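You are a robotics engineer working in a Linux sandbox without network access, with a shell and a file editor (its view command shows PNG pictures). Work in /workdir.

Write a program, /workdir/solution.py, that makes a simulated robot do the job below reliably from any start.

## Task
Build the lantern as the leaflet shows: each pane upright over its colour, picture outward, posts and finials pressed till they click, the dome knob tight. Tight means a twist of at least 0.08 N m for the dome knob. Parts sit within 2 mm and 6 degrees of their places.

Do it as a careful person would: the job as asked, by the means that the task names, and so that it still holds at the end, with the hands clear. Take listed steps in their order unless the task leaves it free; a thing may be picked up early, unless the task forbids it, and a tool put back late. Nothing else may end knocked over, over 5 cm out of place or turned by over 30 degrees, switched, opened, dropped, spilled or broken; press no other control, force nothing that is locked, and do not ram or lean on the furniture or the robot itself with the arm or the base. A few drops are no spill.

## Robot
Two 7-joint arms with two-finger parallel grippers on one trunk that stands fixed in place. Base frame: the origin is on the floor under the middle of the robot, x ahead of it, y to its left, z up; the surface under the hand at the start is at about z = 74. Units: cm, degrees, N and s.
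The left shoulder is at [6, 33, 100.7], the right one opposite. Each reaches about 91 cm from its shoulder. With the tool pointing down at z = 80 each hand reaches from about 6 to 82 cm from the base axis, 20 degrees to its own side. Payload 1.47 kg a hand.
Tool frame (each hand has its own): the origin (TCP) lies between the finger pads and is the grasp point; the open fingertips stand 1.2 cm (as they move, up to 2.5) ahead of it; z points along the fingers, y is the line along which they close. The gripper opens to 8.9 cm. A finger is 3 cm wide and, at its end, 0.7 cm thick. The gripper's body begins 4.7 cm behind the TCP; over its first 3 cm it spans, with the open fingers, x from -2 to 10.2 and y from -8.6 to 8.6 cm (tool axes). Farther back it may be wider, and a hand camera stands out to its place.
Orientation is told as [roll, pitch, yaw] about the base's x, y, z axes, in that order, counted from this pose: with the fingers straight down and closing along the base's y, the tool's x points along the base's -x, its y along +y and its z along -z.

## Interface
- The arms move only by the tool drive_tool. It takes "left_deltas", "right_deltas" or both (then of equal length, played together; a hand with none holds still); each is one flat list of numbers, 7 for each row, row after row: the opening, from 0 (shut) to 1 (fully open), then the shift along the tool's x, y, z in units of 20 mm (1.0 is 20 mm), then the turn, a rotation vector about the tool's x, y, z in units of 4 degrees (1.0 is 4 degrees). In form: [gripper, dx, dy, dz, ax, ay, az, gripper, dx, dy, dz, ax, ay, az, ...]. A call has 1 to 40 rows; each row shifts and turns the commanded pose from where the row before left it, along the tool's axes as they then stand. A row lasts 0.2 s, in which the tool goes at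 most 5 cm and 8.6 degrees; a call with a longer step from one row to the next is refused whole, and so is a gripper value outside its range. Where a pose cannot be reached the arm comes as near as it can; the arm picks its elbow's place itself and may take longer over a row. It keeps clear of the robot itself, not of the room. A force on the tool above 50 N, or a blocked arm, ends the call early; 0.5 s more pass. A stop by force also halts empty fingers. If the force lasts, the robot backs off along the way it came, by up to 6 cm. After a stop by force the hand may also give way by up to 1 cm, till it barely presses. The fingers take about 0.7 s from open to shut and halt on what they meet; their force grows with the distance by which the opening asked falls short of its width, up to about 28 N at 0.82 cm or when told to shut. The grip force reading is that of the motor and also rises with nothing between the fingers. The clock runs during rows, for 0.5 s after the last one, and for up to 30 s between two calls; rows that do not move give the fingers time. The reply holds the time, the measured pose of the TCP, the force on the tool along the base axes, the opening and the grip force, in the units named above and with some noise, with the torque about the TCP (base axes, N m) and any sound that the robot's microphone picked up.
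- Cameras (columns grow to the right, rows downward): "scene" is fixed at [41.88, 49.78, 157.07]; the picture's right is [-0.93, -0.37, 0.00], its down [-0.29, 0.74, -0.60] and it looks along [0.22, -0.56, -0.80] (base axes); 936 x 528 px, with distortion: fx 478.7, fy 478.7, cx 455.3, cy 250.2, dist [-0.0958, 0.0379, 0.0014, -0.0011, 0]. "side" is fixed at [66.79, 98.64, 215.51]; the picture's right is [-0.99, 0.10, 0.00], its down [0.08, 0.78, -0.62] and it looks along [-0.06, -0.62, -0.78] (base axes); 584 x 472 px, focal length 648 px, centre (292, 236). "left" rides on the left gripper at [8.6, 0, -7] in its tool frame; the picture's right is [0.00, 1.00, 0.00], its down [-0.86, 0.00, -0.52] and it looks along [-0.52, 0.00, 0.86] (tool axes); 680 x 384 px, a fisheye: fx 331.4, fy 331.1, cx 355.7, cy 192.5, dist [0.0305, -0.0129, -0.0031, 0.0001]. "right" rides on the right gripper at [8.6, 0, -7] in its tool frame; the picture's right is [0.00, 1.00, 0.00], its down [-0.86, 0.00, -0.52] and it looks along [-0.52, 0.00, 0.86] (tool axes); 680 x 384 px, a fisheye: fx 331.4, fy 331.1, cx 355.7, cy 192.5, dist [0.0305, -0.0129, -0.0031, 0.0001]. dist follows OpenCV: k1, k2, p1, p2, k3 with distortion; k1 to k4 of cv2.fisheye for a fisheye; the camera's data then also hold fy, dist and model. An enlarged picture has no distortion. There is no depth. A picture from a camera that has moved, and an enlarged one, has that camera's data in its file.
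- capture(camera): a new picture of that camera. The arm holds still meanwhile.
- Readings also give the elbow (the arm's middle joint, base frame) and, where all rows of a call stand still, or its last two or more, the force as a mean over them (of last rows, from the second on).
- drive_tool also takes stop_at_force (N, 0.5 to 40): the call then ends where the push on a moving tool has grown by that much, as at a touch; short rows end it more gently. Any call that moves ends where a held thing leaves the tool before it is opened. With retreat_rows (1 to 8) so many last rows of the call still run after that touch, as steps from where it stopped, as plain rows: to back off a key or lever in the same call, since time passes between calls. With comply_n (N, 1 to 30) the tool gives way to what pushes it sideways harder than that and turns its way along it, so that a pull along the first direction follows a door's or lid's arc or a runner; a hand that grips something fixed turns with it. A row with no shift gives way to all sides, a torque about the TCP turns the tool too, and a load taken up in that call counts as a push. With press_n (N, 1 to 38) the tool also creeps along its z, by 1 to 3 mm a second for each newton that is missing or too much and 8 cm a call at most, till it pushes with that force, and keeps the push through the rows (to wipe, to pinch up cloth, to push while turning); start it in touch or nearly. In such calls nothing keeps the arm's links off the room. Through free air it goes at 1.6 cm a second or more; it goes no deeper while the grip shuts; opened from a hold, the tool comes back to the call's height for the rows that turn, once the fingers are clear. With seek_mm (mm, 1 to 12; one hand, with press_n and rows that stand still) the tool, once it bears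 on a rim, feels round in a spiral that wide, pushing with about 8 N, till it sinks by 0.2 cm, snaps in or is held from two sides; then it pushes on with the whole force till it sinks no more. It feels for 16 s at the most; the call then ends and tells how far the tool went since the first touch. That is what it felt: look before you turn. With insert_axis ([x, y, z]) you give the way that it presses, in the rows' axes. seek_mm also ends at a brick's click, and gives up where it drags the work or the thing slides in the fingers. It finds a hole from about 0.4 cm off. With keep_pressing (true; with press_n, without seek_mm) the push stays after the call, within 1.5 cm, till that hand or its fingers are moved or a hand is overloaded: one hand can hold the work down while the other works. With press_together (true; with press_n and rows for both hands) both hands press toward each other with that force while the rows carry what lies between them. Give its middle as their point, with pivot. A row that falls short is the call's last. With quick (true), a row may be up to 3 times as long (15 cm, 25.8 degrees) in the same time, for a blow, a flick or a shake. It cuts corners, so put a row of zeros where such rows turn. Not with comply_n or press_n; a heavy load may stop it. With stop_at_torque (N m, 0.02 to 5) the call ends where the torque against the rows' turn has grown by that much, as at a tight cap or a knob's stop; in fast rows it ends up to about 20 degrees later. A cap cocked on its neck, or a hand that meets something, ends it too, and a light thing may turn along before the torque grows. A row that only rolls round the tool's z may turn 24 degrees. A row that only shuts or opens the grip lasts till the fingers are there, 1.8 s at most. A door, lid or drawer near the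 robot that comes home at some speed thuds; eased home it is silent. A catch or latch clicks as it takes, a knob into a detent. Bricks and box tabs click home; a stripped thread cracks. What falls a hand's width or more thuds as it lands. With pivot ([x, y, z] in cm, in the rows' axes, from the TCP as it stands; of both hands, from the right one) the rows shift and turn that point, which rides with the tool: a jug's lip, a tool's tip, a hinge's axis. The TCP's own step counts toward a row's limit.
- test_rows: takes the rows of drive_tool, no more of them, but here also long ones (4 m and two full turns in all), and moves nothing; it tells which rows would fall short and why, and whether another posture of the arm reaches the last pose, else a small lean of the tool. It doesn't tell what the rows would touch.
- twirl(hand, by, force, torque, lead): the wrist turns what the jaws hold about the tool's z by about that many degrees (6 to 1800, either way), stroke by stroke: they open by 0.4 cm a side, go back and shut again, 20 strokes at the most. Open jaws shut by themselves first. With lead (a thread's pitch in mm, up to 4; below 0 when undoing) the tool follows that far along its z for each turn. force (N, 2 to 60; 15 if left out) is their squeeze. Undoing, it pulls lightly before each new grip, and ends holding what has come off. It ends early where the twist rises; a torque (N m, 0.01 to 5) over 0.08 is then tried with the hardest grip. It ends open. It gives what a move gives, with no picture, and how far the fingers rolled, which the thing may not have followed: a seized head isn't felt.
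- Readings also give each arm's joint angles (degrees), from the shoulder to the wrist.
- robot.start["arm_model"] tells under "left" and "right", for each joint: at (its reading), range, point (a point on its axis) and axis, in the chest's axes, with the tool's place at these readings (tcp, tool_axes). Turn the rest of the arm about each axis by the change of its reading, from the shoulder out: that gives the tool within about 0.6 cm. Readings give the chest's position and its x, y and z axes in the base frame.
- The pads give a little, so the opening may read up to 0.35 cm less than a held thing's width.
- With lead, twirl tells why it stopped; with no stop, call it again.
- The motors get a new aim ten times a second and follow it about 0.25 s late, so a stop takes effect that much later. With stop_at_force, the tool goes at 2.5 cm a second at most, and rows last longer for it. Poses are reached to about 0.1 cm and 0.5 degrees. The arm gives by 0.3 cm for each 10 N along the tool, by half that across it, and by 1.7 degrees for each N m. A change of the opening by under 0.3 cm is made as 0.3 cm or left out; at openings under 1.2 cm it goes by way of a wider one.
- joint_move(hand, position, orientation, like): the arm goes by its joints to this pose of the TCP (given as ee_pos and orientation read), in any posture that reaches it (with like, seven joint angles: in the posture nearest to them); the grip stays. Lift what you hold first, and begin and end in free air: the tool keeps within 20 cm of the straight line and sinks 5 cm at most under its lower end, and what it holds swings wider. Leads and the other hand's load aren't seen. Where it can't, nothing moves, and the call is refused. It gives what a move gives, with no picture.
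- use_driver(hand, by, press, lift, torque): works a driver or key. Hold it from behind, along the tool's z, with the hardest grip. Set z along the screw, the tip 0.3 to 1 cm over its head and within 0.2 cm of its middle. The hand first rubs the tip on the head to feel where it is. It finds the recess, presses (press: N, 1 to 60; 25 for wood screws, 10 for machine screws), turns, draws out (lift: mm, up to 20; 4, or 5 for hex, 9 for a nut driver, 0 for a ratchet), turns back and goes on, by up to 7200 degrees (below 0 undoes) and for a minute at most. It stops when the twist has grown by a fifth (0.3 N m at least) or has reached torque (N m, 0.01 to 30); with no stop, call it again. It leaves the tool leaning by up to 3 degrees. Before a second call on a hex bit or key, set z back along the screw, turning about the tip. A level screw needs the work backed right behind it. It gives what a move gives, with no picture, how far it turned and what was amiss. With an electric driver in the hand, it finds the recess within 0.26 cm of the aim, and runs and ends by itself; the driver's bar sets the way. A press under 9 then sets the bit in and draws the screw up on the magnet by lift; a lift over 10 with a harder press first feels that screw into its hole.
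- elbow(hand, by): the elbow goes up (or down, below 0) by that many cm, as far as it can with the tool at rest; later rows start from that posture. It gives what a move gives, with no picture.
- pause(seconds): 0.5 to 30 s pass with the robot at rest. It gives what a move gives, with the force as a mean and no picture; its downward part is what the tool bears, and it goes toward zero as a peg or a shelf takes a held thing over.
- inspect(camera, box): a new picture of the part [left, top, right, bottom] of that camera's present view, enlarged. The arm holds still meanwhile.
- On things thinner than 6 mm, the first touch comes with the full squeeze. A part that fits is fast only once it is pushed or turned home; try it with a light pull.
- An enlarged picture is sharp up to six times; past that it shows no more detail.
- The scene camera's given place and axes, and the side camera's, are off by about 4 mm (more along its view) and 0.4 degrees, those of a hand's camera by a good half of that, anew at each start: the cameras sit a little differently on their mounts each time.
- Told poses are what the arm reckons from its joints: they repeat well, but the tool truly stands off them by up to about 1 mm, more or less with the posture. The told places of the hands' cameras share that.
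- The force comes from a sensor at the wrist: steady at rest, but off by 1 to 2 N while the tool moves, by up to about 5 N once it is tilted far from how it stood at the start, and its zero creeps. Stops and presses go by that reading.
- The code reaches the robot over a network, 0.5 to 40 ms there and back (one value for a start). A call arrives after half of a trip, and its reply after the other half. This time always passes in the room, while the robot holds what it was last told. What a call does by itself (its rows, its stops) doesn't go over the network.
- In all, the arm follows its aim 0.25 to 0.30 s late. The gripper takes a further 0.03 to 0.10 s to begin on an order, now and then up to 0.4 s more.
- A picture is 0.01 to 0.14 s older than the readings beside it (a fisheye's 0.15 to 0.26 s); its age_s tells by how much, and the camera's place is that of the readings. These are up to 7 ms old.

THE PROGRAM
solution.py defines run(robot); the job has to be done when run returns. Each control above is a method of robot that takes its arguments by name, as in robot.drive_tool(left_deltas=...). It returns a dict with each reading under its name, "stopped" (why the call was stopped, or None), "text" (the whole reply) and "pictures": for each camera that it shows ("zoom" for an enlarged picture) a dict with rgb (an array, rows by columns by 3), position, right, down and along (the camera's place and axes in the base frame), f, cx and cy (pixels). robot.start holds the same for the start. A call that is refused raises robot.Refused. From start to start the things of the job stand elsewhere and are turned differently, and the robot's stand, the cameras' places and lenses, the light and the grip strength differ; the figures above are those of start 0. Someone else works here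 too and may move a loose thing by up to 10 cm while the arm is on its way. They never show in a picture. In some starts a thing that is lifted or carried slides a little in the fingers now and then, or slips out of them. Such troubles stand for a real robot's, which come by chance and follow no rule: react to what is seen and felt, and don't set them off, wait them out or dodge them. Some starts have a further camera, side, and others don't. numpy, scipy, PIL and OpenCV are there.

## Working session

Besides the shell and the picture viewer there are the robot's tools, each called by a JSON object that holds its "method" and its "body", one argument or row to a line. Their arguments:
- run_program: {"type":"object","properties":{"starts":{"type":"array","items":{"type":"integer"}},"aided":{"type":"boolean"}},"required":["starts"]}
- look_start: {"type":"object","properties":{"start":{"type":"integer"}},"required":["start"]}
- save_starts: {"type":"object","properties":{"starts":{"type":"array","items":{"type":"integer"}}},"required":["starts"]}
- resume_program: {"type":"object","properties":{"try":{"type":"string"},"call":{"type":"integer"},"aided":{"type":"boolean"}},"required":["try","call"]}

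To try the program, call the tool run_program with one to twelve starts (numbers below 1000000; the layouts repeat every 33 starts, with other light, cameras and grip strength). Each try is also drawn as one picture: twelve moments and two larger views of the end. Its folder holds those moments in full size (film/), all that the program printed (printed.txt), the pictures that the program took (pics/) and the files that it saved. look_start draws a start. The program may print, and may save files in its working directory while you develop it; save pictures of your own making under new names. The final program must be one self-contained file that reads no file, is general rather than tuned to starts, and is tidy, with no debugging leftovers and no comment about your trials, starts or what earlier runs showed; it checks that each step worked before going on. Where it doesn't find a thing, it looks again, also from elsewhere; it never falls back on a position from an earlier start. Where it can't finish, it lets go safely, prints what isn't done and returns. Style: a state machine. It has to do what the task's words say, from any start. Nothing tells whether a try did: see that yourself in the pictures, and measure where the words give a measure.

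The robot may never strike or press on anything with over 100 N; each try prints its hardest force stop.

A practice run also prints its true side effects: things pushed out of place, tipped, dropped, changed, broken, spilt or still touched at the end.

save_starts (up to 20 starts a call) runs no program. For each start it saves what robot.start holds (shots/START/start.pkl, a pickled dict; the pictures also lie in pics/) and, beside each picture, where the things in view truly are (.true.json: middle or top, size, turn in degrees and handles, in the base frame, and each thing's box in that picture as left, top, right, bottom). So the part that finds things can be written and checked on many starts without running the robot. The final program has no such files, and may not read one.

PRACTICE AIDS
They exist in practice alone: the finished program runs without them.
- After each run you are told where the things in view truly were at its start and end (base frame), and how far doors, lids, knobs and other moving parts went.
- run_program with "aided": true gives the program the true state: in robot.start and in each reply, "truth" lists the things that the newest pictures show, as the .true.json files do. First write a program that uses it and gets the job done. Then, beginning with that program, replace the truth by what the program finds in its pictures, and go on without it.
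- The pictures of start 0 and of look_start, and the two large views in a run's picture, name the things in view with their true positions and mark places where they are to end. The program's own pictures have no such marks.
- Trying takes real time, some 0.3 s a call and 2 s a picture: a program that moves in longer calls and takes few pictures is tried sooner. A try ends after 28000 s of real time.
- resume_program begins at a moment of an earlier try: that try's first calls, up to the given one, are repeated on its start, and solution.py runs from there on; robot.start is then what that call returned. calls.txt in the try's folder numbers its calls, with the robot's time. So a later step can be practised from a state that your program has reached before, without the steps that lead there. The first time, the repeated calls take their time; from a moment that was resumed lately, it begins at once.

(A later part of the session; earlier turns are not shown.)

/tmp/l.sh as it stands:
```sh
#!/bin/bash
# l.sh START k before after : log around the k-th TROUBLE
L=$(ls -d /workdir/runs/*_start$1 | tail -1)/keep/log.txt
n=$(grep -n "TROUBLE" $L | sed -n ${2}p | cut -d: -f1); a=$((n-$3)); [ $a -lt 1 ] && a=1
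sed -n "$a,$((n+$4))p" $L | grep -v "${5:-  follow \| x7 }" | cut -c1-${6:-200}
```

```bash
cd /workdir; sed -n 240,372p runs/027_start401/keep/log.txt | grep -v "test:\|view \|guess" | cut -c1-190
```

```text
 240  434.4    fly left True 3s [68.3 -7.1 95.2] lean 20 cam -30 [ 22.  44.  19.  65. -18.  54.  11.] slack 4.5
 241  434.4    found post [69.02 -7.58 81.55] tilt 0 heading 41 0.3s
 243  441.1    follow left 25 rows top 113 [ 38.9  36.9 113.3] [-18. -34.  -4. 126.  23.  84.  99.]
 243  441.1    fly left True 4s [ 38.9  36.9 113.3] lean 26 cam 123 [-18. -34.  -4. 126.  23.  84.  99.] slack 24.4
 244  441.1    plan joining post True 4s
 244  441.1 PICK [443s] post right JOIN [63.7 10.7 76.9] cost 1.2 lean 10 w 1.6
 245  445.9    follow right 15 rows top 113 [69.  -8.7 91.5] [ -3.  47.  35.  65. -17.  70. 117.]
 246  445.9    fit post x1 support 0.93 [-0.03 -0.36 -0.03] [0.3 0.1 0. ]
 252  456.5    grip 0.00 -> 1.60 [ 0.2 -0.   0.1]
 253  458.0 JOIN [455s]
 256  468.6    follow right 42 rows top 91 [63.5 10.8 90.3] [  16.   64.   60.   48.  -60.   82. -122.]
 256  468.6    fly right True 12s [63.5 10.8 90.3] lean 10 cam -180 [  16.   64.   60.   48.  -60.   82. -122.] slack 2.1
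 258  468.6    fit base x1 support 0.88 [ 0.01 -0.01 -0.05] [-0.1  0.  -0.2]
 258  468.6    fit base x1 support 0.86 [0.4  0.08 0.48] [-0.3 -0.4  0.4]
 258  468.6    fit post x2 support 0.79 [-0.27  0.02  0.24] [ 0.2  0.2 -0.2]
 258  468.6    fit post x2 support 0.79 [-0.27  0.02  0.24] [ 0.2  0.2 -0.1]
 258  468.6    fit post x2 support 0.79 [-0.27  0.02  0.24] [ 0.2  0.2 -0.1]
 260  472.8    HEARD snap
 262  475.8 !! TROUBLE the right hand falls short of its goal
 262  475.8 RECOVER [478s]
 271  485.4    SWING left [ -6. -36. -13. 126.  18.  82. 105.] [ 38.8  36.9 113.4]
 273  485.4    fit base x2 support 0.69 [-0.53 -0.07  0.06] [0.4 1.  0.6]
 273  485.4 CHOOSE [492s]
 274  485.4    plan joining post True 0s
 274  485.4 JOIN [493s]
 276  487.9    follow right 5 rows top 90 [62.9 10.6 90.4] [  14.   64.   62.   51.  -60.   82. -122.]
 276  487.9    fly right True 2s [62.9 10.6 90.4] lean 9 cam -180 [  14.   64.   62.   51.  -60.   82. -122.] slack 2.5
 278  487.9    fit base x1 support 0.50 [0.55 0.36 0.21] [ 0.1 -0.3  0. ]
 278  487.9    fit base x1 support 0.10 [-0.51 -0.26  0.09] [-0.1 -0.4  1.3]
 278  487.9    fit post x1 support 0.58 [ 0.32 -0.    0.34] [-0.9  5.6  0.2]
 278  487.9    fit post x1 support 0.51 [-0.27 -0.   -0.34] [-0.5 12.2  0.3]
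 278  487.9    fit post x1 support 0.64 [0.84 0.01 2.1 ] [-0.9 -1.8 -0. ]
 285  496.4    fit base x1 support 0.85 [-0.11 -0.05 -0.  ] [ 0.  -0.2  0.4]
 285  496.4    fit base x1 support 0.83 [0.4  0.01 0.58] [-0.4 -0.8  0.4]
 285  496.4    fit post x2 support 0.51 [ 0.08 -0.01  0.17] [-0.  0. -0.]
 285  496.4    fit post x2 support 0.89 [0.6  0.02 2.  ] [ 0.  -0.  -0.1]
 285  496.4    fit post x2 support 0.89 [0.6  0.02 2.  ] [ 0.  -0.  -0.1]
 295  509.4    feel 0.75 left 0.00 z 88.94 force [-0.2  0.2 -0.1] aside [ 0.06 -0.03] calls 6
 301  516.1    feel 1.17 left 0.64 z 88.41 force [2.2 0.1 4.7] aside [0.08 0.  ] calls 6
 304  519.9    grip 3.00 -> 3.04 [-0.1  0.1  1.8]
 305  522.2 VERIFY [536s]
 306  522.2    fit base x1 support 0.91 [ 0.07 -0.   -0.05] [ 0.  -0.1  0.6]
 306  522.2    fit post x1 support 0.92 [ 0.01  0.01 -0.09] [0.1 0.1 0. ]
 306  522.2 CHOOSE [537s]
 306  522.2 FASTEN [537s]
 309  533.9    follow right 46 rows top 113 [ 38.8 -24.7 113.3] [-135.   48.  153.  132.   -6.   71.  146.]
 309  533.9    fly right True 6s [ 38.8 -24.7 113.3] lean 26 cam -123 [-135.   48.  153.  132.   -6.   71.  146.] slack 26.8
 311  538.7    follow left 14 rows top 113 [63.2 11.2 95.1] [14. 29.  9. 81. -4. 71. 85.]
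 311  538.7    fly left True 3s [63.2 11.2 95.1] lean 0 cam 62 [14. 29.  9. 81. -4. 71. 85.] slack 8.0
 312  538.7    fit base x1 support 0.47 [0.11 0.05 0.29] [-0.1 -0.3  0.4]
 334  565.6    feel 2.00 left 1.26 z 89.31 force [-3.4  2.6 45. ] aside [ 0.59 -0.01] calls 21
 341  573.8 !! TROUBLE the post did not click
 341  573.8 RECOVER [582s]
 351  587.5    follow left 15 rows top 113 [ 38.9  37.2 113.3] [ -7. -35. -12. 125.  18.  82. 104.]
 351  587.5    fly left True 3s [ 38.9  37.2 113.3] lean 26 cam 123 [ -7. -35. -12. 125.  18.  82. 104.] slack 24.3
 351  587.5 SURVEY [589s]
 354  599.0    follow right 45 rows top 114 [ 34.4 -25.1 111.8] [ -58.   80.  148.  122.  -52.  128. -100.]
 354  599.0    fly right True 7s [ 34.4 -25.1 111.8] lean 8 cam 180 [ -58.   80.  148.  122.  -52.  128. -100.] slack 25.6
 357  606.2    follow right 29 rows top 112 [ 50.1 -25.1 108.9] [-84.  67. 132. 133. -76.  83.  62.]
 357  606.2    fly right True 4s [ 50.1 -25.1 108.9] lean 36 cam -0 [-84.  67. 132. 133. -76.  83.  62.] slack 30.8
 360  609.5    follow right 10 rows top 109 [ 50.1  -3.1 108.9] [-50.  39. 114. 115. -71.  77.  80.]
 360  609.5    fly right True 2s [ 50.1  -3.1 108.9] lean 36 cam -0 [-50.  39. 114. 115. -71.  77.  80.] slack 21.8
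 363  615.9    follow right 22 rows top 113 [ 38.9 -24.7 113.3] [-104.   64.  141.  129.  -31.   80.  169.]
 363  615.9    fly right True 3s [ 38.9 -24.7 113.3] lean 26 cam -123 [-104.   64.  141.  129.  -31.   80.  169.] slack 26.7
 366  627.4    follow left 45 rows top 113 [ 34.4  -1.1 111.8] [  70.  -10.  -15.  104.   -9.   82. -123.]
 366  627.4    fly left True 7s [ 34.4  -1.1 111.8] lean 8 cam 180 [  70.  -10.  -15.  104.   -9.   82. -123.] slack 15.7
 369  630.5    follow left 9 rows top 112 [ 30.4  14.9 103.8] [  66.  -43.  -18.  141.  -19.   76. -124.]
 369  630.5    fly left True 2s [ 30.4  14.9 103.8] lean 8 cam 180 [  66.  -43.  -18.  141.  -19.   76. -124.] slack 31.4
 372  633.7    follow left 9 rows top 112 [ 34.4  28.9 111.8] [  60.  -52.  -27.  128.  -26.   94. -142.]
 372  633.7    fly left True 2s [ 34.4  28.9 111.8] lean 8 cam 180 [  60.  -52.  -27.  128.  -26.   94. -142.] slack 26.1
 375  640.9    follow left 29 rows top 112 [ 50.1  20.9 108.9] [ 13. -28.   5. 137. -14.  38.  27.]
 375  640.9    fly left True 5s [ 50.1  20.9 108.9] lean 36 cam -0 [ 13. -28.   5. 137. -14.  38.  27.] slack 29.8
 376  640.9    fit base x7 support 0.83 [-0.05 -0.09  0.12] [-0.2 -0.4 -0.2]
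 376  640.9    fit roof x7 support 0.75 [-0.03 -0.07  0.12] [-0.2  0.4 -0. ]
 376  640.9    fit post x7 support 0.83 [ 0.01 -0.04  0.  ] [ 0.1 -0.  -2. ]
 376  640.9    fit post x7 support 0.79 [ 0.01 -0.03  0.01] [-0.2 -0.   1.1]
 376  640.9    fit post x7 support 0.81 [-0.03 -0.02  0.03] [-0.1 -0.  -1.2]
 376  640.9    fit post x7 support 0.76 [ 0.05 -0.13 -0.11] [-0.4  0.1  3.5]
 376  640.9    fit post rack x7 support 0.62 [ 0.08 -0.08 -0.03] [ 0.3 -0.5 -0.4]
 376  640.9    fit pane rack x7 support 0.77 [ 0.03 -0.03  0.01] [ 0.   0.5 -0.2]
 376  640.9    fit pane rack x7 support 0.75 [ 0.03 -0.01  0.09] [-0.4  0.7 -0.3]
 376  640.9    fit pane x7 support 0.64 [ 0.04 -0.01 -0.02] [-0.1 -1.1  0.3]
 376  640.9    fit pane x7 support 0.57 [ 0.08 -0.04  0.  ] [ 0.1 -0.8  0. ]
 376  640.9    fit pane x7 support 0.52 [ 0.   -0.01  0.05] [ 0.2 -0.2  0.4]
 376  640.9    fit pane x7 support 0.52 [ 0.06  0.01 -0.03] [-0.1 -0.   1. ]
 376  640.9    fit dome knob x7 support 0.85 [-0.    0.02 -0.01] [-0.7  0.2 -0.3]
 376  640.9    fit finial x7 support 0.84 [0.01 0.   0.29] [ 0.2 -0.5  0.1]
 376  640.9    fit finial x7 support 0.82 [ 0.01 -0.01  0.28] [ 0.7 -0.2 -0.7]
 376  640.9    fit finial x7 support 0.75 [-0.04 -0.01  0.03] [-0.1  1.3  0.2]
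 376  640.9    fit finial x7 support 0.79 [-0.2  -0.07  0.38] [-0.  -2.4 -0.1]
 376  640.9    survey missing [] 3s
 376  640.9      mat [56.6, 6.0, 74.3] t0 h0 | base [59.0, 6.2, 75.9] t0 h2 | roof [57.0, -20.3, 76.4] t1 h0 | post [69.1, -23.2, 81.3] t0 h88 | post [69.1, -18.0, 81.4] t0 h1 | post [69.1, 
 376  640.9 CHOOSE [631s]
 378  648.6    follow left 14 rows top 109 [65.5 14.3 95.4] [13. 32.  6. 76. -3. 73. 79.]
 378  648.6    fly left True 4s [65.5 14.3 95.4] lean 0 cam 60 [13. 32.  6. 76. -3. 73. 79.] slack 6.8
 381  655.0    follow left 25 rows top 95 [63.6  7.2 95.4] [  4.  36.  30.  73. -18.  75. -56.]
 381  655.0    fly left True 4s [63.6  7.2 95.4] lean 0 cam -90 [  4.  36.  30.  73. -18.  75. -56.] slack 6.1
 382  655.0    found post [63.67 11.06 82.07] tilt 0 heading 87 0.2s
 382  655.0 CHOOSE [642s]
 382  655.0 FASTEN [642s]
 384  660.5    follow left 17 rows top 95 [63.4 11.4 95.3] [10. 29. 14. 81. -7. 70. 26.]
 384  660.5    fly left True 5s [63.4 11.4 95.3] lean 0 cam 2 [10. 29. 14. 81. -7. 70. 26.] slack 8.0
 385  660.5    fit base x1 support 0.58 [0.1  0.01 0.36] [-0.4 -0.   0.2]
 408  688.7    feel 2.00 left 1.25 z 89.30 force [-3.6  3.2 45.5] aside [0.56 0.04] calls 22
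 415  696.9 !! TROUBLE the post did not click
 415  696.9 RECOVER [705s]
 424  709.9    SWING right [-14. -40.   9. 130.  29.  79. 113.] [ 39.  -24.7 113.4]
 426  716.0    follow left 21 rows top 113 [ 39.   37.1 113.3] [-17. -34.  -5. 125.  22.  84. 100.]
```

```bash
cd /workdir; sed -n 256,275p runs/027_start401/calls.txt | cut -c1-260; sed -n 372,470p runs/027_start401/keep/log.txt | grep -v "test:\|view \|guess\|x7\|follow\|fly" | cut -c1-170; grep -n "HEARD" runs/027_start401/keep/log.txt | head -20
```

```text
256 468.6 s drive_tool
257 468.6 s inspect
258 468.6 s inspect
259 471.3 s drive_tool
260 472.8 s drive_tool
261 474.3 s drive_tool
262 475.8 s drive_tool
263 476.8 s drive_tool
264 477.9 s drive_tool
265 479.0 s drive_tool
266 480.1 s drive_tool
267 481.2 s drive_tool
268 482.3 s drive_tool
269 483.5 s drive_tool
270 484.4 s drive_tool
271 485.4 s joint_move
272 485.4 s capture
273 485.4 s capture
274 485.6 s test_rows
275 485.6 s test_rows
 427  717.0    SWING left [ -6. -35. -13. 125.  17.  82. 105.] [ 39.   37.1 113.3]
 427  717.0 SURVEY [721s]
 451  763.5    survey missing [] 3s
 451  763.5      mat [56.5, 6.0, 74.3] t0 h0 | base [59.1, 6.2, 75.8] t0 h1 | roof [57.0, -20.2, 76.4] t1 h0 | post [69.1, -23.2, 81.3] t0 h94 | post [69.1, -18.0, 81.4] 
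 451  763.5 CHOOSE [767s]
 457  777.2    found post [63.77 11.01 82.08] tilt 0 heading 94 0.1s
 457  777.2 CHOOSE [777s]
 457  777.2 FASTEN [777s]
 460  781.7    fit base x1 support 0.85 [0.1  0.08 0.26] [0.1 0.2 0.2]
 481  807.5    feel 2.00 left 1.27 z 89.27 force [-4.4  3.7 45.6] aside [ 0.35 -0.06] calls 20
 488  815.8 CHOOSE [822s]
 492  826.6    plan joining post True 7s
 492  826.6 PICK [830s] post right JOIN [64.   1.7 77. ] cost 0.0 lean 0 w 1.6
 494  831.2    fit post x1 support 0.92 [-0.08 -0.09 -0.  ] [ 0.1  0.2 -0.3]
 499  840.4    grip 0.00 -> 1.60 [0.6 0.4 0.1]
 500  841.9 JOIN [842s]
 502  846.5    stopped drive_tool stopped in row 22 (right hand): the held thing left the tool; the commanded pose is now the measured one
 502  846.5 !! TROUBLE the post slipped out of the fingers
 502  846.5 RECOVER [848s]
 509  858.4 SURVEY [856s]
262: 260  472.8    HEARD snap
575: 620 1059.0    HEARD snap
616: 678 1142.4    HEARD snap
667: 778 1286.5    HEARD snap
915:1079 1754.0    HEARD snap
932:1100 1791.4    HEARD thud
1128:1279 2114.1    HEARD snap
1273:1423 2354.1    HEARD snap
```

```bash
cd /workdir; sed -n 1167,1500p runs/027_start401/keep/log.txt | grep -v "test:\|view \|x7\|follow\|fly\|feel" | cut -c1-230 | head -120; grep -i "finial" runs/027_start401/*.txt | grep -v calls.txt | head
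```

```text
1334 2208.3 DROP finial row 15/18 [-4.8  4.5 17.9]
1335 2209.8 !! TROUBLE the finial slipped out of the fingers
1335 2209.8 RECOVER [2199s]
1342 2221.8 SURVEY [2208s]
1366 2268.3      guess mat n1 0.83 [56.5  6.  74.3] t0
1366 2268.3      guess finial n13 0.19 [67.4 29.  75.3] t98
1366 2268.3      guess finial n2 0.71 [53.2 10.  88.4] t1
1366 2268.3      guess finial n2 0.70 [53.3 10.1 88.4] t1
1366 2268.3      guess finial n4 0.49 [60.5  1.1 76.7] t96
1366 2268.3      guess finial n8 0.34 [56.6  0.4 81.3] t93
1366 2268.3      guess finial n4 0.23 [63.3  6.2 89.6] t168
1366 2268.3      guess finial n4 0.43 [58.3 10.8 87.2] t125
1366 2268.3      guess finial n4 0.22 [54.2  5.8 88.8] t171
1366 2268.3    survey missing [] 7s
1366 2268.3      mat [56.5, 6.0, 74.3] t0 h0 | base [58.9, 6.0, 76.1] t1 h2 | leafle [90.4, -7.4, 87.6] t0 h-6 | post r [69.5, -15.5, 75.4] t2 h-0 | pane r [48.0, 27.6, 75.2] t4 h-0 | pane r [63.9, 27.5, 75.4] t3 h-1 | dome k [48.
1366 2268.3 CHOOSE [2262s]
1372 2283.6      guess finial n1 0.67 [53.3  9.9 88.7] t1
1372 2283.6      guess finial n13 0.26 [44.5  9.5 75.7] t109
1372 2283.6      guess finial n13 0.60 [52.7  1.5 75.5] t104
1372 2283.6      guess finial n13 0.28 [50.1 18.4 76. ] t110
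1372 2283.6      guess finial n2 0.15 [54.   1.2 88.9] t0
1372 2283.6      guess finial n4 0.56 [53.3  9.9 88.7] t5
1372 2283.6      guess finial n4 0.32 [58.8 10.6 89.3] t155
1372 2283.6      guess finial n8 0.21 [46.4  9.8 79. ] t37
1372 2283.6      guess finial n4 0.62 [52.7  1.6 75.9] t108
1372 2283.6    found finial [53.29  9.91 88.69] tilt 1 heading 58 3.0s
1373 2283.6    plan joining finial True 2s
1373 2283.6 PICK [2280s] finial left JOIN [54.2 10.7 87.6] cost 0.0 lean 0 w 1.75
1375 2292.8    fit finial x1 support 0.66 [0.05 0.04 0.01] [ 0.2 -0.1  0.5]
1381 2303.1    grip 0.00 -> 1.82 [0.5 0.7 0.8]
1382 2304.6 JOIN [2299s]
1386 2307.2    fit roof x1 support 0.80 [-0.08 -0.02  0.33] [-0.   0.1  2.3]
1386 2307.2    fit roof x1 support 0.70 [ 0.35 -0.09 -0.07] [-0.1 -0.3 -0.2]
1386 2307.2    fit finial x2 support 0.45 [-0.49 -0.18  0.02] [  0.7 -13.2   0.1]
1386 2307.2    fit finial x2 support 0.45 [-0.53 -0.24 -0.01] [  1.4 -15.1   0.3]
1386 2307.2    fit finial x2 support 0.42 [-0.53 -0.26 -0.03] [  0.6 -14.3   0.2]
1390 2312.2    fit roof x1 support 0.90 [0.01 0.01 0.34] [0.1 0.3 0.1]
1390 2312.2    fit roof x1 support 0.69 [ 0.33 -0.11 -0.08] [-0.1 -0.3 -0.2]
1390 2312.2    fit finial x2 support 0.68 [ 0.24 -0.15 -0.37] [-2.6  4.  -0.5]
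1390 2312.2    fit finial x2 support 0.65 [ 0.38 -0.16 -0.49] [-2.1  3.6 -0.5]
1390 2312.2    fit finial x2 support 0.64 [ 0.55 -0.17 -0.63] [-1.8  3.2 -0.4]
1394 2315.7    fit roof x1 support 0.92 [0.02 0.04 0.33] [0.1 0.2 0. ]
1394 2315.7    fit roof x1 support 0.68 [ 0.33 -0.16 -0.09] [-0.1 -0.3 -0.2]
1394 2315.7    fit finial x2 support 0.64 [ 0.01  0.03 -0.02] [-1.5  2.1 -0.2]
1394 2315.7    fit finial x2 support 0.64 [-0.03  0.03  0.02] [-1.5  2.6 -0.2]
1394 2315.7    fit finial x2 support 0.63 [-0.07  0.03  0.05] [-1.5  2.6 -0.2]
1407 2331.8    grip 3.35 -> 3.39 [-0.1  0.2 -1.3]
1408 2334.1 VERIFY [2371s]
1409 2334.1    fit roof x1 support 0.85 [0.01 0.02 0.29] [0.1 0.2 0.1]
1409 2334.1    fit finial x1 support 0.60 [0.01 0.01 0.03] [ 1.  -4.3 -0. ]
1409 2334.1 CHOOSE [2372s]
1409 2334.1 FASTEN [2372s]
1412 2339.4    fit roof x1 support 0.84 [-0.06  0.02  0.36] [-0.1  0.2  0. ]
1423 2354.1    HEARD snap
1427 2358.9 CHOOSE [2410s]
1433 2376.1 !! TROUBLE the finial is not where it was
1433 2376.1 RECOVER [2425s]
1437 2383.5 SURVEY [2430s]
1461 2429.6      guess mat n1 0.81 [56.4  6.1 74.3] t0
1461 2429.6      guess finial n1 0.15 [53.9  0.8 88.7] t8
1461 2429.6      guess finial n4 0.71 [60.9  1.2 76.6] t99
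1461 2429.6    survey missing [] 3s
1461 2429.6      mat [56.4, 6.1, 74.3] t0 h0 | base [58.7, 5.9, 76.0] t1 h4 | leafle [90.4, -7.4, 87.6] t0 h-6 | post r [69.5, -15.4, 75.3] t3 h-0 | pane r [47.9, 27.7, 75.2] t4 h-0 | pane r [63.7, 27.5, 75.4] t3 h-1 | dome k [48.
1461 2429.6 CHOOSE [2478s]
1467 2441.9      guess finial n1 0.31 [60.8  1.1 76.9] t91
1467 2441.9      guess finial n1 0.00 [54.5  1.1 88.7] t1
1467 2441.9      guess finial n4 0.30 [57.8  0.5 77.9] t90
1467 2441.9      guess finial n4 0.38 [52.9 -2.7 81.8] t47
1467 2441.9 !! TROUBLE the finial is not where it was
1467 2441.9 RECOVER [2489s]
1470 2445.4    SWING right [-14. -41.   8. 130.  29.  80. 113.] [ 38.6 -25.  113.3]
1474 2457.7    SWING left [-14. -35.  -7. 126.  21.  84. 101.] [ 38.6  36.8 113.3]
1474 2457.7 SURVEY [2499s]
1498 2503.8      guess mat n1 0.81 [56.6  6.  74.3] t0
1498 2503.8      guess finial n13 0.87 [67.4  7.7 75.6] t109
1498 2503.8    survey missing [] 2s
1498 2503.8      mat [56.6, 6.0, 74.3] t0 h0 | base [58.9, 5.8, 76.1] t1 h4 | leafle [90.4, -7.4, 87.6] t0 h-6 | post r [69.4, -15.5, 75.5] t2 h0 | pane r [48.0, 27.6, 75.3] t5 h-0 | pane r [63.9, 27.4, 75.4] t3 h-0 | dome k [48.3
1498 2503.8 CHOOSE [2546s]
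1504 2516.6      guess finial n1 0.26 [67.3  7.8 75.5] t106
1504 2516.6      guess finial n13 0.65 [67.3  7.8 75.9] t86
1504 2516.6      guess finial n1 0.00 [54.5  1.1 88.7] t1
1504 2516.6      guess finial n12 0.38 [67.   7.6 75.3] t147
1504 2516.6      guess finial n8 0.34 [67.2 14.2 81.2] t46
1504 2516.6      guess finial n8 0.27 [67.9 -1.2 77.9] t111
1504 2516.6    found finial [67.27  7.76 75.86] tilt 86 heading 141 2.1s
1504 2516.6    plan offering finial False 9s
1504 2516.6    plan moving finial False 7s
1504 2516.6 !! TROUBLE the finial is not to be seen or not to be gripped
1504 2516.6 RECOVER [2575s]
1507 2537.1    SWING right [-14. -40.   8. 130.  29.  80. 113.] [ 38.8 -25.2 113.4]
1510 2543.9    SWING left [ -6. -36. -13. 126.  18.  82. 105.] [ 38.7  36.7 113.4]
1510 2543.9 SURVEY [2592s]
1534 2590.1      guess mat n1 0.82 [56.6  6.  74.3] t0
1534 2590.1      guess finial n1 0.15 [53.9  1.  88.3] t10
1534 2590.1      guess finial n4 0.48 [61.2  0.7 76.9] t134
1534 2590.1      guess finial n4 0.29 [58.2 10.7 88.2] t143
1534 2590.1      guess finial n4 0.26 [63.1  6.6 89.3] t165
1534 2590.1      guess finial n4 0.25 [54.2  5.2 88. ] t163
1534 2590.1      guess finial n8 0.35 [58.1 -1.2 80.4] t49
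1534 2590.1    survey missing [] 6s
1534 2590.1      mat [56.6, 6.0, 74.3] t0 h0 | base [58.9, 5.9, 76.0] t1 h4 | leafle [90.4, -7.4, 87.6] t0 h-6 | post r [69.4, -15.6, 75.5] t2 h0 | pane r [48.0, 27.5, 75.3] t5 h-0 | pane r [63.9, 27.5, 75.4] t3 h-1 | dome k [48.4
1534 2590.1 CHOOSE [2644s]
1540 2605.1      guess finial n1 0.00 [61.7  1.2 76.5] t143
1540 2605.1      guess finial n1 0.00 [54.6  1.  88.7] t1
1540 2605.1      guess finial n4 0.24 [60.5  0.6 77.3] t76
1540 2605.1      guess finial n4 0.45 [54.2 -4.4 87.3] t97
1540 2605.1 !! TROUBLE the finial is not where it was
1540 2605.1 RECOVER [2658s]
1543 2608.5    SWING right [-14. -41.   8. 130.  29.  80. 113.] [ 38.8 -25.1 113.4]
1547 2618.9    SWING left [ -7. -36. -12. 126.  18.  82. 104.] [ 38.8  36.7 113.4]
1547 2618.9 SURVEY [2668s]
1571 2665.1      guess mat n1 0.82 [56.5  6.  74.3] t0
1571 2665.1      guess finial n1 0.15 [53.8  1.1 88.5] t10
1571 2665.1      guess finial n8 0.67 [60.8  0.6 77.2] t94
1571 2665.1    survey missing [] 3s
1571 2665.1      mat [56.5, 6.0, 74.3] t0 h0 | base [58.8, 6.0, 76.0] t1 h4 | leafle [90.4, -7.4, 87.6] t0 h-6 | post r [69.3, -15.5, 75.5] t3 h1 | pane r [48.0, 27.5, 75.4] t5 h-0 | pane r [63.9, 27.5, 75.4] t3 h-1 | dome k [48.3
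1571 2665.1 CHOOSE [2715s]
1577 2681.8      guess finial n1 0.50 [61.1  1.1 77.4] t101
1577 2681.8      guess finial n1 0.00 [54.5  1.  88.6] t1
1577 2681.8      guess finial n4 0.23 [55.7 -4.2 87.6] t101
runs/027_start401/printed.txt:set_down: the finial slipped out of the fingers
runs/027_start401/printed.txt:join: the finial slipped out of the fingers
runs/027_start401/printed.txt:join: the finial slipped out of the fingers
runs/027_start401/printed.txt:survey: the finial is not to be seen
runs/027_start401/printed.txt:choose: the finial is not where it was
runs/027_start401/printed.txt:join: the finial slipped out of the fingers
runs/027_start401/printed.txt:choose: the finial is not where it was
runs/027_start401/printed.txt:choose: the finial is not where it was
runs/027_start401/printed.txt:choose: the finial is not to be seen or not to be gripped
runs/027_start401/printed.txt:choose: the finial is not where it was
```

```bash
cd /workdir; grep -n "TROUBLE\|DROP\|SLOT" runs/027_start406/keep/log.txt; /tmp/l.sh 406 3 14 40 "test:\|view \|follow\|fly" 170; cat dev/src/40_fit.py
```

```text
1:   0    0.0 SLOT 8 {'roof': (1, 2), 'dome knob': (1, 1)}
194: 323  540.0 !! TROUBLE the post does not go in
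427: 655 1030.8 !! TROUBLE the fingers met something on their way
488: 689 1099.4 !! TROUBLE the pane is not where it was
626: 835 1358.3 DROP roof row 20/23 [-0.1  0.1 16.6]
627: 836 1359.9 !! TROUBLE the roof slipped out of the fingers
660: 866 1418.8 !! TROUBLE the mat or the lantern is not to be seen
695: 896 1482.7 !! TROUBLE the mat or the lantern is not to be seen
730: 926 1541.5 !! TROUBLE the mat or the lantern is not to be seen
765: 956 1600.7 !! TROUBLE the mat or the lantern is not to be seen
 689 1099.4      guess pane n1 0.40 [37.8 27.7 80. ] t2
 689 1099.4      guess pane n24 0.37 [37.7 27.7 80.4] t2
 689 1099.4      guess pane n1 0.00 [44.3  1.  81.7] t0
 689 1099.4      guess pane n8 0.14 [26.4 17.7 87. ] t66
 689 1099.4      guess pane n16 0.26 [26.  15.6 86.7] t105
 689 1099.4      guess pane n8 0.19 [26.8 17.2 88.2] t102
 689 1099.4      guess pane n8 0.27 [25.2 12.3 83.8] t124
 689 1099.4      guess pane n8 0.16 [32.4 23.5 90. ] t106
 689 1099.4 !! TROUBLE the pane is not where it was
 689 1099.4 RECOVER [1287s]
 692 1109.0    SWING right [-13. -48.  -0. 133.  24.  88. 105.] [ 33.  -29.5 113. ]
 695 1114.5    SWING left [-13. -47.  -3. 132.  22.  89. 103.] [ 33.   31.5 113. ]
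 695 1114.5 SURVEY [1294s]
 719 1161.6      guess mat n1 0.82 [46.5  1.  74.3] t0
 719 1161.6    fit base x7 support 0.72 [ 0.08  0.02 -0.06] [-0.1  0.2  0.2]
 719 1161.6    fit roof x7 support 0.77 [ 0.07 -0.05  0.32] [1.  0.1 0.1]
 719 1161.6    fit post rack x7 support 0.65 [ 0.1  -0.02 -0.02] [-0.3 -0.2 -0.1]
 719 1161.6    fit pane rack x7 support 0.72 [0.01 0.09 0.07] [ 0.2  0.6 -0. ]
 719 1161.6    fit pane rack x7 support 0.71 [0.07 0.07 0.01] [-0.1  0.5 -0.1]
 719 1161.6    fit pane x7 support 0.62 [ 0.07  0.02 -0.06] [-0.4 -0.2 -1.4]
 719 1161.6    fit dome knob x7 support 0.84 [0.04 0.04 0.11] [-0.1 -0.6 -0.1]
 719 1161.6    fit finial x7 support 0.82 [0.07 0.   0.15] [-1.4  0.3  1.2]
 719 1161.6    fit finial x7 support 0.83 [0.01 0.05 0.04] [ 0.2  0.1 -1.1]
 719 1161.6    fit finial x7 support 0.76 [ 0.06 -0.02  0.15] [-0.1  0.6 -0.3]


# ---------------------------------------------------------------------------------------------
# Fitting models to pictures
# ---------------------------------------------------------------------------------------------

def outline(thing, view, blockers):
    """For each tint, the points of the thing's outline that the view shows, with their normals."""
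    fingers = grown(view.fingers, 0.08)
    own = grown(thing.boxes, 0.004) if thing.shape.profile is None else NO_BOXES
    for tint in {tint for tint, _ in thing.shape.edges}:
        samples = np.concatenate([part for name, part in thing.shape.edges if name == tint])
        points, one, other, inward = (samples @ thing.pose[:3, :3].T).swapaxes(0, 1)
        points = points + thing.pose[:3, 3]
        rays = points - view.eye
        first, second = (one * rays).sum(1, keepdims=True), (other * rays).sum(1, keepdims=True)
        normals = unit(np.abs(second) * one + np.abs(first) * other)
        pixel = np.linalg.norm(rays, axis=1) / view.picture["f"]
        room = -(inward * normals).sum(1) / pixel
        keep = np.flatnonzero(((first * second)[:, 0] < 0) & (room > 1.5))
        keep = keep[view.shows(view.pixels(points[keep]), 4)
                    & ~hidden(view.eye, points[keep], fingers)
                    & ~hidden(view.eye, points[keep] - 0.2 * unit(rays[keep]), blockers)
                    & ~hidden(view.eye, points[keep], own, inside=False)]
        if len(keep):
            yield tint, points[keep], normals[keep], pixel[keep]


def edges_near(view, tint, points, normals, pixel, reach):
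    """The three likeliest edges across the outline at each point: offsets in pixels, and scores."""
    steps = np.arange(-reach - 4, reach + 5)
    pixels = view.pixels(points[:, None] + (normals * pixel[:, None])[:, None] * steps[:, None])
    colours = sample(view.map("colour"), pixels)
    change = (np.linalg.norm(colours[:, 2:] - colours[:, :-2], axis=-1)
              / (colours[:, 1:-1].max(-1) + 0.2))
    before, here, after = change[:, 2:-4], change[:, 3:-3], change[:, 4:-2]
    scores = (here > before) * (here >= after) * here ** 2 / (here ** 2 + 0.07 ** 2)
    if tint:
        amount = sample(view.map(tint), pixels)
        inner, outer = np.maximum(amount[:, :-8], amount[:, 2:-6]), amount[:, 8:]
        scores *= (0.3 + 0.7 * inner) * (1 - 0.6 * outer)
    else:
        scores *= 0.7
    offsets = steps[4:-4] + 0.5 * (after - before) / np.maximum(2 * here - before - after, 1e-6)
    best = np.argsort(-scores * np.exp(-0.5 * (steps[4:-4] / reach) ** 2), axis=1)[:, :3]
    return np.take_along_axis(offsets, best, 1), np.take_along_axis(scores, best, 1)


def measure(things, views, blockers, pivot, sigma):
    """Edges near the things' outlines, and how the outlines move with the unknowns of refine."""
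    found = []
    for view, thing in itertools.product(views, things):
        others = [other.boxes for other in things if other is not thing]
        for tint, points, normals, pixel in outline(thing, view, np.concatenate([blockers, *others])):
            columns = []
            for place, sign in ((pivot, 1), (view.pose, -1)):
                arms, ways = apply(inv(place), points), sign * normals @ place[:3, :3]
                columns += [ways, np.radians(np.cross(arms, ways))]
            slopes = np.column_stack([np.hstack(columns) / pixel[:, None], np.ones(len(points))])
            reach = int(np.clip(2.5 * np.linalg.norm(slopes * sigma, axis=1).max(), 4, 120))
            found.append((slopes, *edges_near(view, tint, points, normals, pixel, reach)))
    return [np.concatenate(part) for part in zip(*found)]


def agreement(slopes, offsets, scores, changes, blur):
    """How well each point of the outline lies on an edge, for each of the changes."""
    misses = (changes @ slopes.T)[..., None] - offsets
    return scores * np.exp(-0.5 * (misses / blur) ** 2)


def refine(things, views, blockers, pivot, sigma, mount=np.zeros(6), rounds=3):
    """Moves the things as one body until their outlines lie on edges of the pictures.

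    The unknowns are a shift and a turn in the pivot's axes, with the spreads sigma; a correction
    of the camera's mount, with the spreads mount; and a swelling of the outline by blur. Tells
    what share of the outline lies on edges of the right tint in the end.
    """
    sigma = np.r_[sigma, mount, 0.6] + 1e-6
    total, support = np.zeros(13), 0.0
    for narrow in (1.0, 0.25, 0.08)[:rounds]:
        found = measure(things, views, blockers, pivot, sigma * narrow)
        if not found or len(found[0]) < 12:
            return 0.0
        slopes, offsets, scores = found
        spread = np.linalg.norm(slopes * sigma * narrow, axis=1, keepdims=True)
        draws = np.random.default_rng(0).normal(size=(1500, 13))
        few = slice(None, None, 1 + len(slopes) // 150)
        fits = agreement(slopes[few], offsets[few], scores[few], draws * sigma * narrow,
                         0.3 * spread[few] + 1.0).max(-1).mean(-1)
        odds = fits - 0.01 * ((draws * narrow + total / sigma) ** 2).sum(1)
        change = draws[np.argmax(odds)] * sigma * narrow
        for share in (0.3, 0.3, 0.2, 0.2, 0.1, 0.1, 0.05, 0.0, 0.0):
            blur = share * spread + 1.2
            weights = agreement(slopes, offsets, scores, change, blur)
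            weights *= scores / (weights.sum(1, keepdims=True) + 0.15) / blur ** 2
            weights *= min(1.0, 120 * len(views) / len(slopes))
            matrix = (slopes.T * weights.sum(1)) @ slopes + np.diag(sigma ** -2)
            change = np.linalg.solve(matrix, slopes.T @ (weights * offsets).sum(1) - total / sigma ** 2)
        support = agreement(slopes, offsets, scores, change, 1.5).max(-1).mean()
        total[:12] += change[:12]
        motion = nudged(pivot, change[:6]) @ inv(pivot)
        for thing in things:
            thing.pose = rigid(motion @ thing.pose)
        pivot = moved(pivot, pivot[:3, :3] @ change[:3])
        views[0].hand.mount = nudged(views[0].hand.mount, change[6:12])
    return float(support)
```

```bash
cd /workdir; sed -n '170,196p;415,430p;465,488p;640,665p' runs/027_start406/keep/log.txt | grep -v "test:\|x7" | cut -c1-170
```

```text
 206  397.6    fly right True 11s [53.7  5.8 89.8] lean 1 cam -180 [  -7.   61.   78.   80.  -58.   84. -112.] slack 9.0
 207  397.6    view 33 right f=451
 208  397.6    view 34 left f=1799
 208  397.6    fit base x1 support 0.94 [-0.01 -0.09 -0.12] [ 0.  -0.1 -0.4]
 208  397.6    fit base x1 support 0.86 [ 0.12 -0.15  0.14] [-0.4 -0.1  0.3]
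 208  397.6    fit post x2 support 0.81 [ 0.04  0.   -0.05] [-0.  -0.2 -0. ]
 208  397.6    fit post x2 support 0.81 [ 0.04  0.   -0.05] [-0.  -0.2 -0. ]
 208  397.6    fit post x2 support 0.81 [ 0.03 -0.   -0.06] [-0.  -0.2 -0. ]
 210  400.4    view 35 right f=436
 211  400.4    view 36 left f=2011
 211  400.4    fit base x1 support 0.94 [-0.01 -0.04 -0.12] [-0.  -0.1  0.1]
 211  400.4    fit base x1 support 0.84 [ 0.14 -0.08  0.18] [-0.4 -0.1  0.2]
 211  400.4    fit post x2 support 0.78 [0.01 0.01 0.03] [ 0.2 -0.2 -0. ]
 211  400.4    fit post x2 support 0.78 [0.01 0.01 0.03] [ 0.2 -0.2 -0. ]
 211  400.4    fit post x2 support 0.78 [0.   0.01 0.02] [ 0.1 -0.1 -0. ]
 221  413.8    feel 0.75 left 0.33 z 86.13 force [-0.9 -1.7  5.2] aside [0.02 0.  ] calls 6
 234  429.8    feel 0.75 left 0.21 z 86.12 force [ 1.  -0.8  5.3] aside [0.03 0.07] calls 6
 247  445.9    feel 0.75 left 0.23 z 86.09 force [-1.  -0.8  5.4] aside [-0.05  0.05] calls 6
 259  460.8    feel 0.75 left 0.35 z 86.12 force [-0.1 -0.9  4. ] aside [ 0.   -0.02] calls 5
 272  476.9    feel 0.75 left 0.26 z 86.12 force [-0.3 -0.4  4.4] aside [-0.05  0.04] calls 6
 284  491.7    feel 0.75 left 0.36 z 86.17 force [ 1.  -0.6  4.1] aside [0.05 0.04] calls 5
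 295  505.4    feel 0.75 left 0.52 z 86.30 force [-0.6 -1.2  5.6] aside [0.01 0.03] calls 4
 306  519.1    feel 0.75 left 0.57 z 86.30 force [-0.7 -1.5  5.4] aside [0.01 0.02] calls 4
 319  535.4    feel 0.75 left 0.35 z 86.18 force [0.  0.8 5.2] aside [-0.03  0.07] calls 6
 323  540.0 !! TROUBLE the post does not go in
 323  540.0 RECOVER [582s]
 327  543.4    view 37 right f=331
 643 1002.1    view 77 left f=650
 643 1002.1    fit base x1 support 0.82 [ 0.08 -0.04  0.01] [0.2 0.2 0.1]
 643 1002.1    fit pane x1 support 0.71 [-0.02 -0.02  0.02] [ 0.2 -0.2  0.3]
 643 1002.1 CHOOSE [1218s]
 645 1010.6    follow left 32 rows top 113 [ 33.   31.5 113.1] [-50. -49.  16. 130.  37. 101.  84.]
 645 1010.6    fly left True 4s [ 33.   31.5 113.1] lean 24 cam 118 [-50. -49.  16. 130.  37. 101.  84.] slack 27.7
 646 1010.6    plan joining pane True 4s
 646 1010.6 PICK [1222s] pane right JOIN [44.2  1.  76.8] cost 0.0 lean 0 w 0.3
 647 1019.1    follow right 32 rows top 113 [37.5 27.6 90.1] [ 38.  58.  54.  56. -46.  82.  -9.]
 648 1019.1    view 78 right f=695
 648 1019.1    fit pane x1 support 0.72 [ 0.1  -0.01 -0.02] [-1.7 -0.2 -0.1]
 654 1028.1    grip 1.90 -> 1.84 [-0.   0.1 -0.1]
 655 1030.8 !! TROUBLE the fingers met something on their way
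 655 1030.8 RECOVER [1232s]
 659 1039.8    follow right 25 rows top 113 [ 33.  -29.5 113.1] [ -54.  102.  164.  126.  -53.  131. -159.]
 659 1039.8    fly right True 4s [ 33.  -29.5 113.1] lean 24 cam -118 [ -54.  102.  164.  126.  -53.  131. -159.] slack 28.1
 683 1086.8      guess dome knob n13 0.85 [35.2  3.4 76.2] t3
 683 1086.8      guess finial n13 0.89 [35.4 -8.6 75.8] t1
 683 1086.8      guess finial n13 0.81 [ 33.6 -29.3  75.8] t3
 683 1086.8    survey missing [] 5s
 683 1086.8      mat [46.5, 1.0, 74.3] t0 h0 | base [48.9, 1.0, 75.7] t0 h-0 | roof [44.9, -23.2, 75.8] t0 h61 | leafle [81.4, -0.3, 87.6] t0 h4 | post r [58.9, -20.5, 75
 683 1086.8 CHOOSE [1276s]
 685 1095.3    follow left 9 rows top 107 [41.7 27.7 93.7] [-39. -27.  44. 141.  22.  61.  -9.]
 685 1095.3    fly left True 4s [41.7 27.7 93.7] lean 0 cam -0 [-39. -27.  44. 141.  22.  61.  -9.] slack 31.4
 686 1095.3    view 86 left f=666
 688 1099.4    follow left 13 rows top 94 [41.9 34.8 91.6] [-57. -10.  44. 132.  22.  71.  35.]
 688 1099.4    fly left True 2s [41.9 34.8 91.6] lean 20 cam 60 [-57. -10.  44. 132.  22.  71.  35.] slack 27.6
 689 1099.4    view 87 left f=555
 689 1099.4      guess pane n1 0.40 [37.8 27.7 80. ] t2
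 689 1099.4      guess pane n24 0.37 [37.7 27.7 80.4] t2
 689 1099.4      guess pane n1 0.00 [44.3  1.  81.7] t0
 689 1099.4      guess pane n8 0.14 [26.4 17.7 87. ] t66
 689 1099.4      guess pane n16 0.26 [26.  15.6 86.7] t105
 689 1099.4      guess pane n8 0.19 [26.8 17.2 88.2] t102
 689 1099.4      guess pane n8 0.27 [25.2 12.3 83.8] t124
 689 1099.4      guess pane n8 0.16 [32.4 23.5 90. ] t106
 689 1099.4 !! TROUBLE the pane is not where it was
 852 1393.5    view 112 right f=331
 854 1400.0    follow right 22 rows top 113 [ 33.  -29.4 113.1] [-102.   81.  147.  132.  -34.   96.  169.]
 854 1400.0    fly right True 3s [ 33.  -29.4 113.1] lean 24 cam -118 [-102.   81.  147.  132.  -34.   96.  169.] slack 28.1
 856 1405.0    follow left 13 rows top 113 [ 34.6   2.4 110. ] [-64. -77.  47. 106.  62. 117. 175.]
 856 1405.0    fly left True 3s [ 34.6   2.4 110. ] lean 8 cam 180 [-64. -77.  47. 106.  62. 117. 175.] slack 18.8
 857 1405.0    view 113 left f=331
 859 1408.2    follow left 9 rows top 110 [ 30.6  18.4 102. ] [-61. -92.  41. 140.  54. 114. 150.]
 859 1408.2    fly left True 2s [ 30.6  18.4 102. ] lean 8 cam 180 [-61. -92.  41. 140.  54. 114. 150.] slack 34.1
 860 1408.2    view 114 left f=331
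 862 1411.5    follow left 9 rows top 110 [ 34.6  32.4 110. ] [-78. -68.  35. 129.  41. 106. 133.]
 862 1411.5    fly left True 2s [ 34.6  32.4 110. ] lean 8 cam 180 [-78. -68.  35. 129.  41. 106. 133.] slack 27.7
 863 1411.5    view 115 left f=331
 865 1418.8    follow left 29 rows top 110 [ 50.4  24.4 107.1] [-40. -43.  45. 139.  40.  41. -17.]
 865 1418.8    fly left True 4s [ 50.4  24.4 107.1] lean 36 cam -0 [-40. -43.  45. 139.  40.  41. -17.] slack 31.7
 866 1418.8    view 116 left f=331
 866 1418.8      guess mat n1 0.88 [46.5  0.9 74.3] t0
 866 1418.8      guess base n1 0.36 [48.9  1.  75.7] t0
 866 1418.8      guess base n1 0.13 [ 68.6 -15.   74.9] t0
 866 1418.8      guess base n1 0.15 [60.3 -5.1 75.7] t0
 866 1418.8 !! TROUBLE the mat or the lantern is not to be seen
 866 1418.8 RECOVER [1572s]
 869 1427.2    SWING right [-13. -48.  -0. 133.  23.  89. 105.] [ 33.  -29.4 113.1]
 871 1434.0    follow left 22 rows top 113 [ 33.   31.5 113.1] [-59. -52.  20. 130.  40. 105.  80.]
 871 1434.0    fly left True 4s [ 33.   31.5 113.1] lean 24 cam 118 [-59. -52.  20. 130.  40. 105.  80.] slack 27.7
 872 1435.7    SWING left [-14. -47.  -3. 132.  22.  89. 102.] [ 33.   31.6 113. ]
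```

```bash
cd /workdir; sed -n '196,226p' runs/027_start406/keep/log.txt | grep -v "test:\|x7" | cut -c1-170; sed -n 646,656p runs/027_start406/calls.txt; cat /tmp/o.py; ls runs/027_start406/pics | head -3
```

```text
 327  543.4    view 37 right f=331
 328  543.4    view 38 left f=331
 328  543.4    fit base x2 support 0.86 [-0.08 -0.03 -0.04] [-0.1  0.2  0. ]
 328  543.4 CHOOSE [587s]
 329  543.4    plan joining post True 0s
 329  543.4 JOIN [587s]
 331  550.8    follow right 28 rows top 91 [53.6  5.5 89.8] [  2.  43.  53.  84. -36.  71.  60.]
 331  550.8    fly right True 10s [53.6  5.5 89.8] lean 1 cam 0 [  2.  43.  53.  84. -36.  71.  60.] slack 9.6
 332  550.8    view 39 right f=634
 333  550.8    view 40 left f=1799
 333  550.8    fit base x1 support 0.83 [0.13 0.08 0.05] [-0.   0.6 -0. ]
 333  550.8    fit base x1 support 0.83 [ 0.08 -0.14  0.14] [-0.4 -0.1  0.3]
 333  550.8    fit post x2 support 0.72 [ 0.02 -0.05 -0.12] [-0.9 -0.2 -0.1]
 333  550.8    fit post x2 support 0.72 [ 0.03 -0.05 -0.12] [-0.9 -0.2 -0.1]
 333  550.8    fit post x2 support 0.72 [ 0.03 -0.04 -0.12] [-0.8 -0.2 -0.1]
 335  553.6    view 41 right f=628
 336  553.6    view 42 left f=2029
 336  553.6    fit base x1 support 0.84 [ 0.04 -0.    0.04] [ 0.1  0.6 -0. ]
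 336  553.6    fit base x1 support 0.84 [ 0.04 -0.12  0.17] [-0.4 -0.1  0.3]
 336  553.6    fit post x2 support 0.71 [ 0.01  0.   -0.01] [ 0.1 -0.   0.1]
 336  553.6    fit post x2 support 0.71 [ 0.01  0.   -0.01] [ 0.1 -0.   0. ]
 336  553.6    fit post x2 support 0.71 [ 0.01  0.   -0.01] [ 0.  -0.   0.1]
 345  565.3    feel 0.75 left -0.07 z 85.69 force [-0.  -0.  -0.1] aside [0.01 0.  ] calls 8
 348  568.8    feel 1.05 left 0.87 z 85.51 force [-0.6 -0.9  5.3] aside [0.04 0.04] calls 3
 351  572.8    grip 3.00 -> 3.00 [ 0.  -0.1  0.1]
 352  575.1 VERIFY [629s]
 353  575.1    view 43 right f=837
 353  575.1    fit base x1 support 0.82 [-0.03  0.    0.01] [0.2 0.5 0.1]
 353  575.1    fit post x1 support 0.84 [ 0.05 -0.03  0.02] [0.  0.3 0.1]
 353  575.1 CHOOSE [630s]
 353  575.1 FASTEN [630s]
646 1010.7 s test_rows
647 1019.1 s drive_tool
648 1019.1 s inspect
649 1020.8 s drive_tool
650 1022.2 s drive_tool
651 1023.5 s drive_tool
652 1024.9 s drive_tool
653 1026.8 s drive_tool
654 1028.1 s drive_tool
655 1030.8 s drive_tool
656 1031.8 s drive_tool
import sys; sys.path.insert(0,'/workdir/dev')
from off import *
ims=[]
for a in sys.argv[1:]:
    if '/' in a: T=Trace(a); continue
    i=int(a); B=T.bench(min(i+1,len(T.views)-1)); v=T.view(i); im=overlay(v,[t for t in B.known() if t.shape.edges],B,560); cv2.putText(im,f'{i} {T.views[i]["snap"]["state"]}',(5,20),0,0.7,(0,255,255),2); ims.append(im)
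cv2.imwrite('view/a.png',montage(ims,3))
000_left.json
000_left.png
000_right.json
```

```bash
cd /workdir; python3 /tmp/o.py 027_start406/ 78 86 87
```

```text
Traceback (most recent call last):
  File "/tmp/o.py", line 5, in <module>
    if '/' in a: T=Trace(a); continue
                   ~~~~~^^^
  File "/workdir/dev/off.py", line 35, in __init__
    s.folder=folder; d=pickle.load(open(f'{folder}/keep/trace.pkl','rb')); s.views=d['views']; s.last=d['last']; s.index={}
                                   ~~~~^^^^^^^^^^^^^^^^^^^^^^^^^^^^^^^^^
FileNotFoundError: [Errno 2] No such file or directory: '027_start406//keep/trace.pkl'
```

View /workdir/view/a.png

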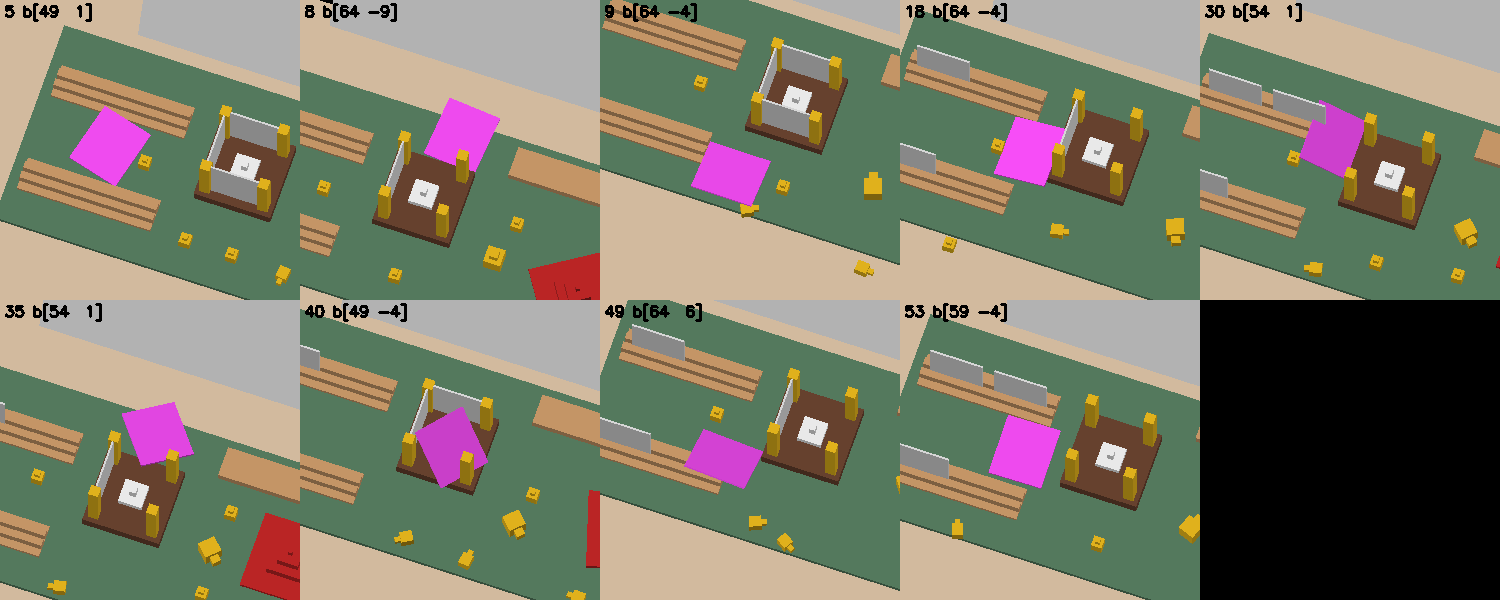

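```bash
cd /workdir; python3 /tmp/o.py runs/027_start406 78 86 87
```

```text
(no output)
```

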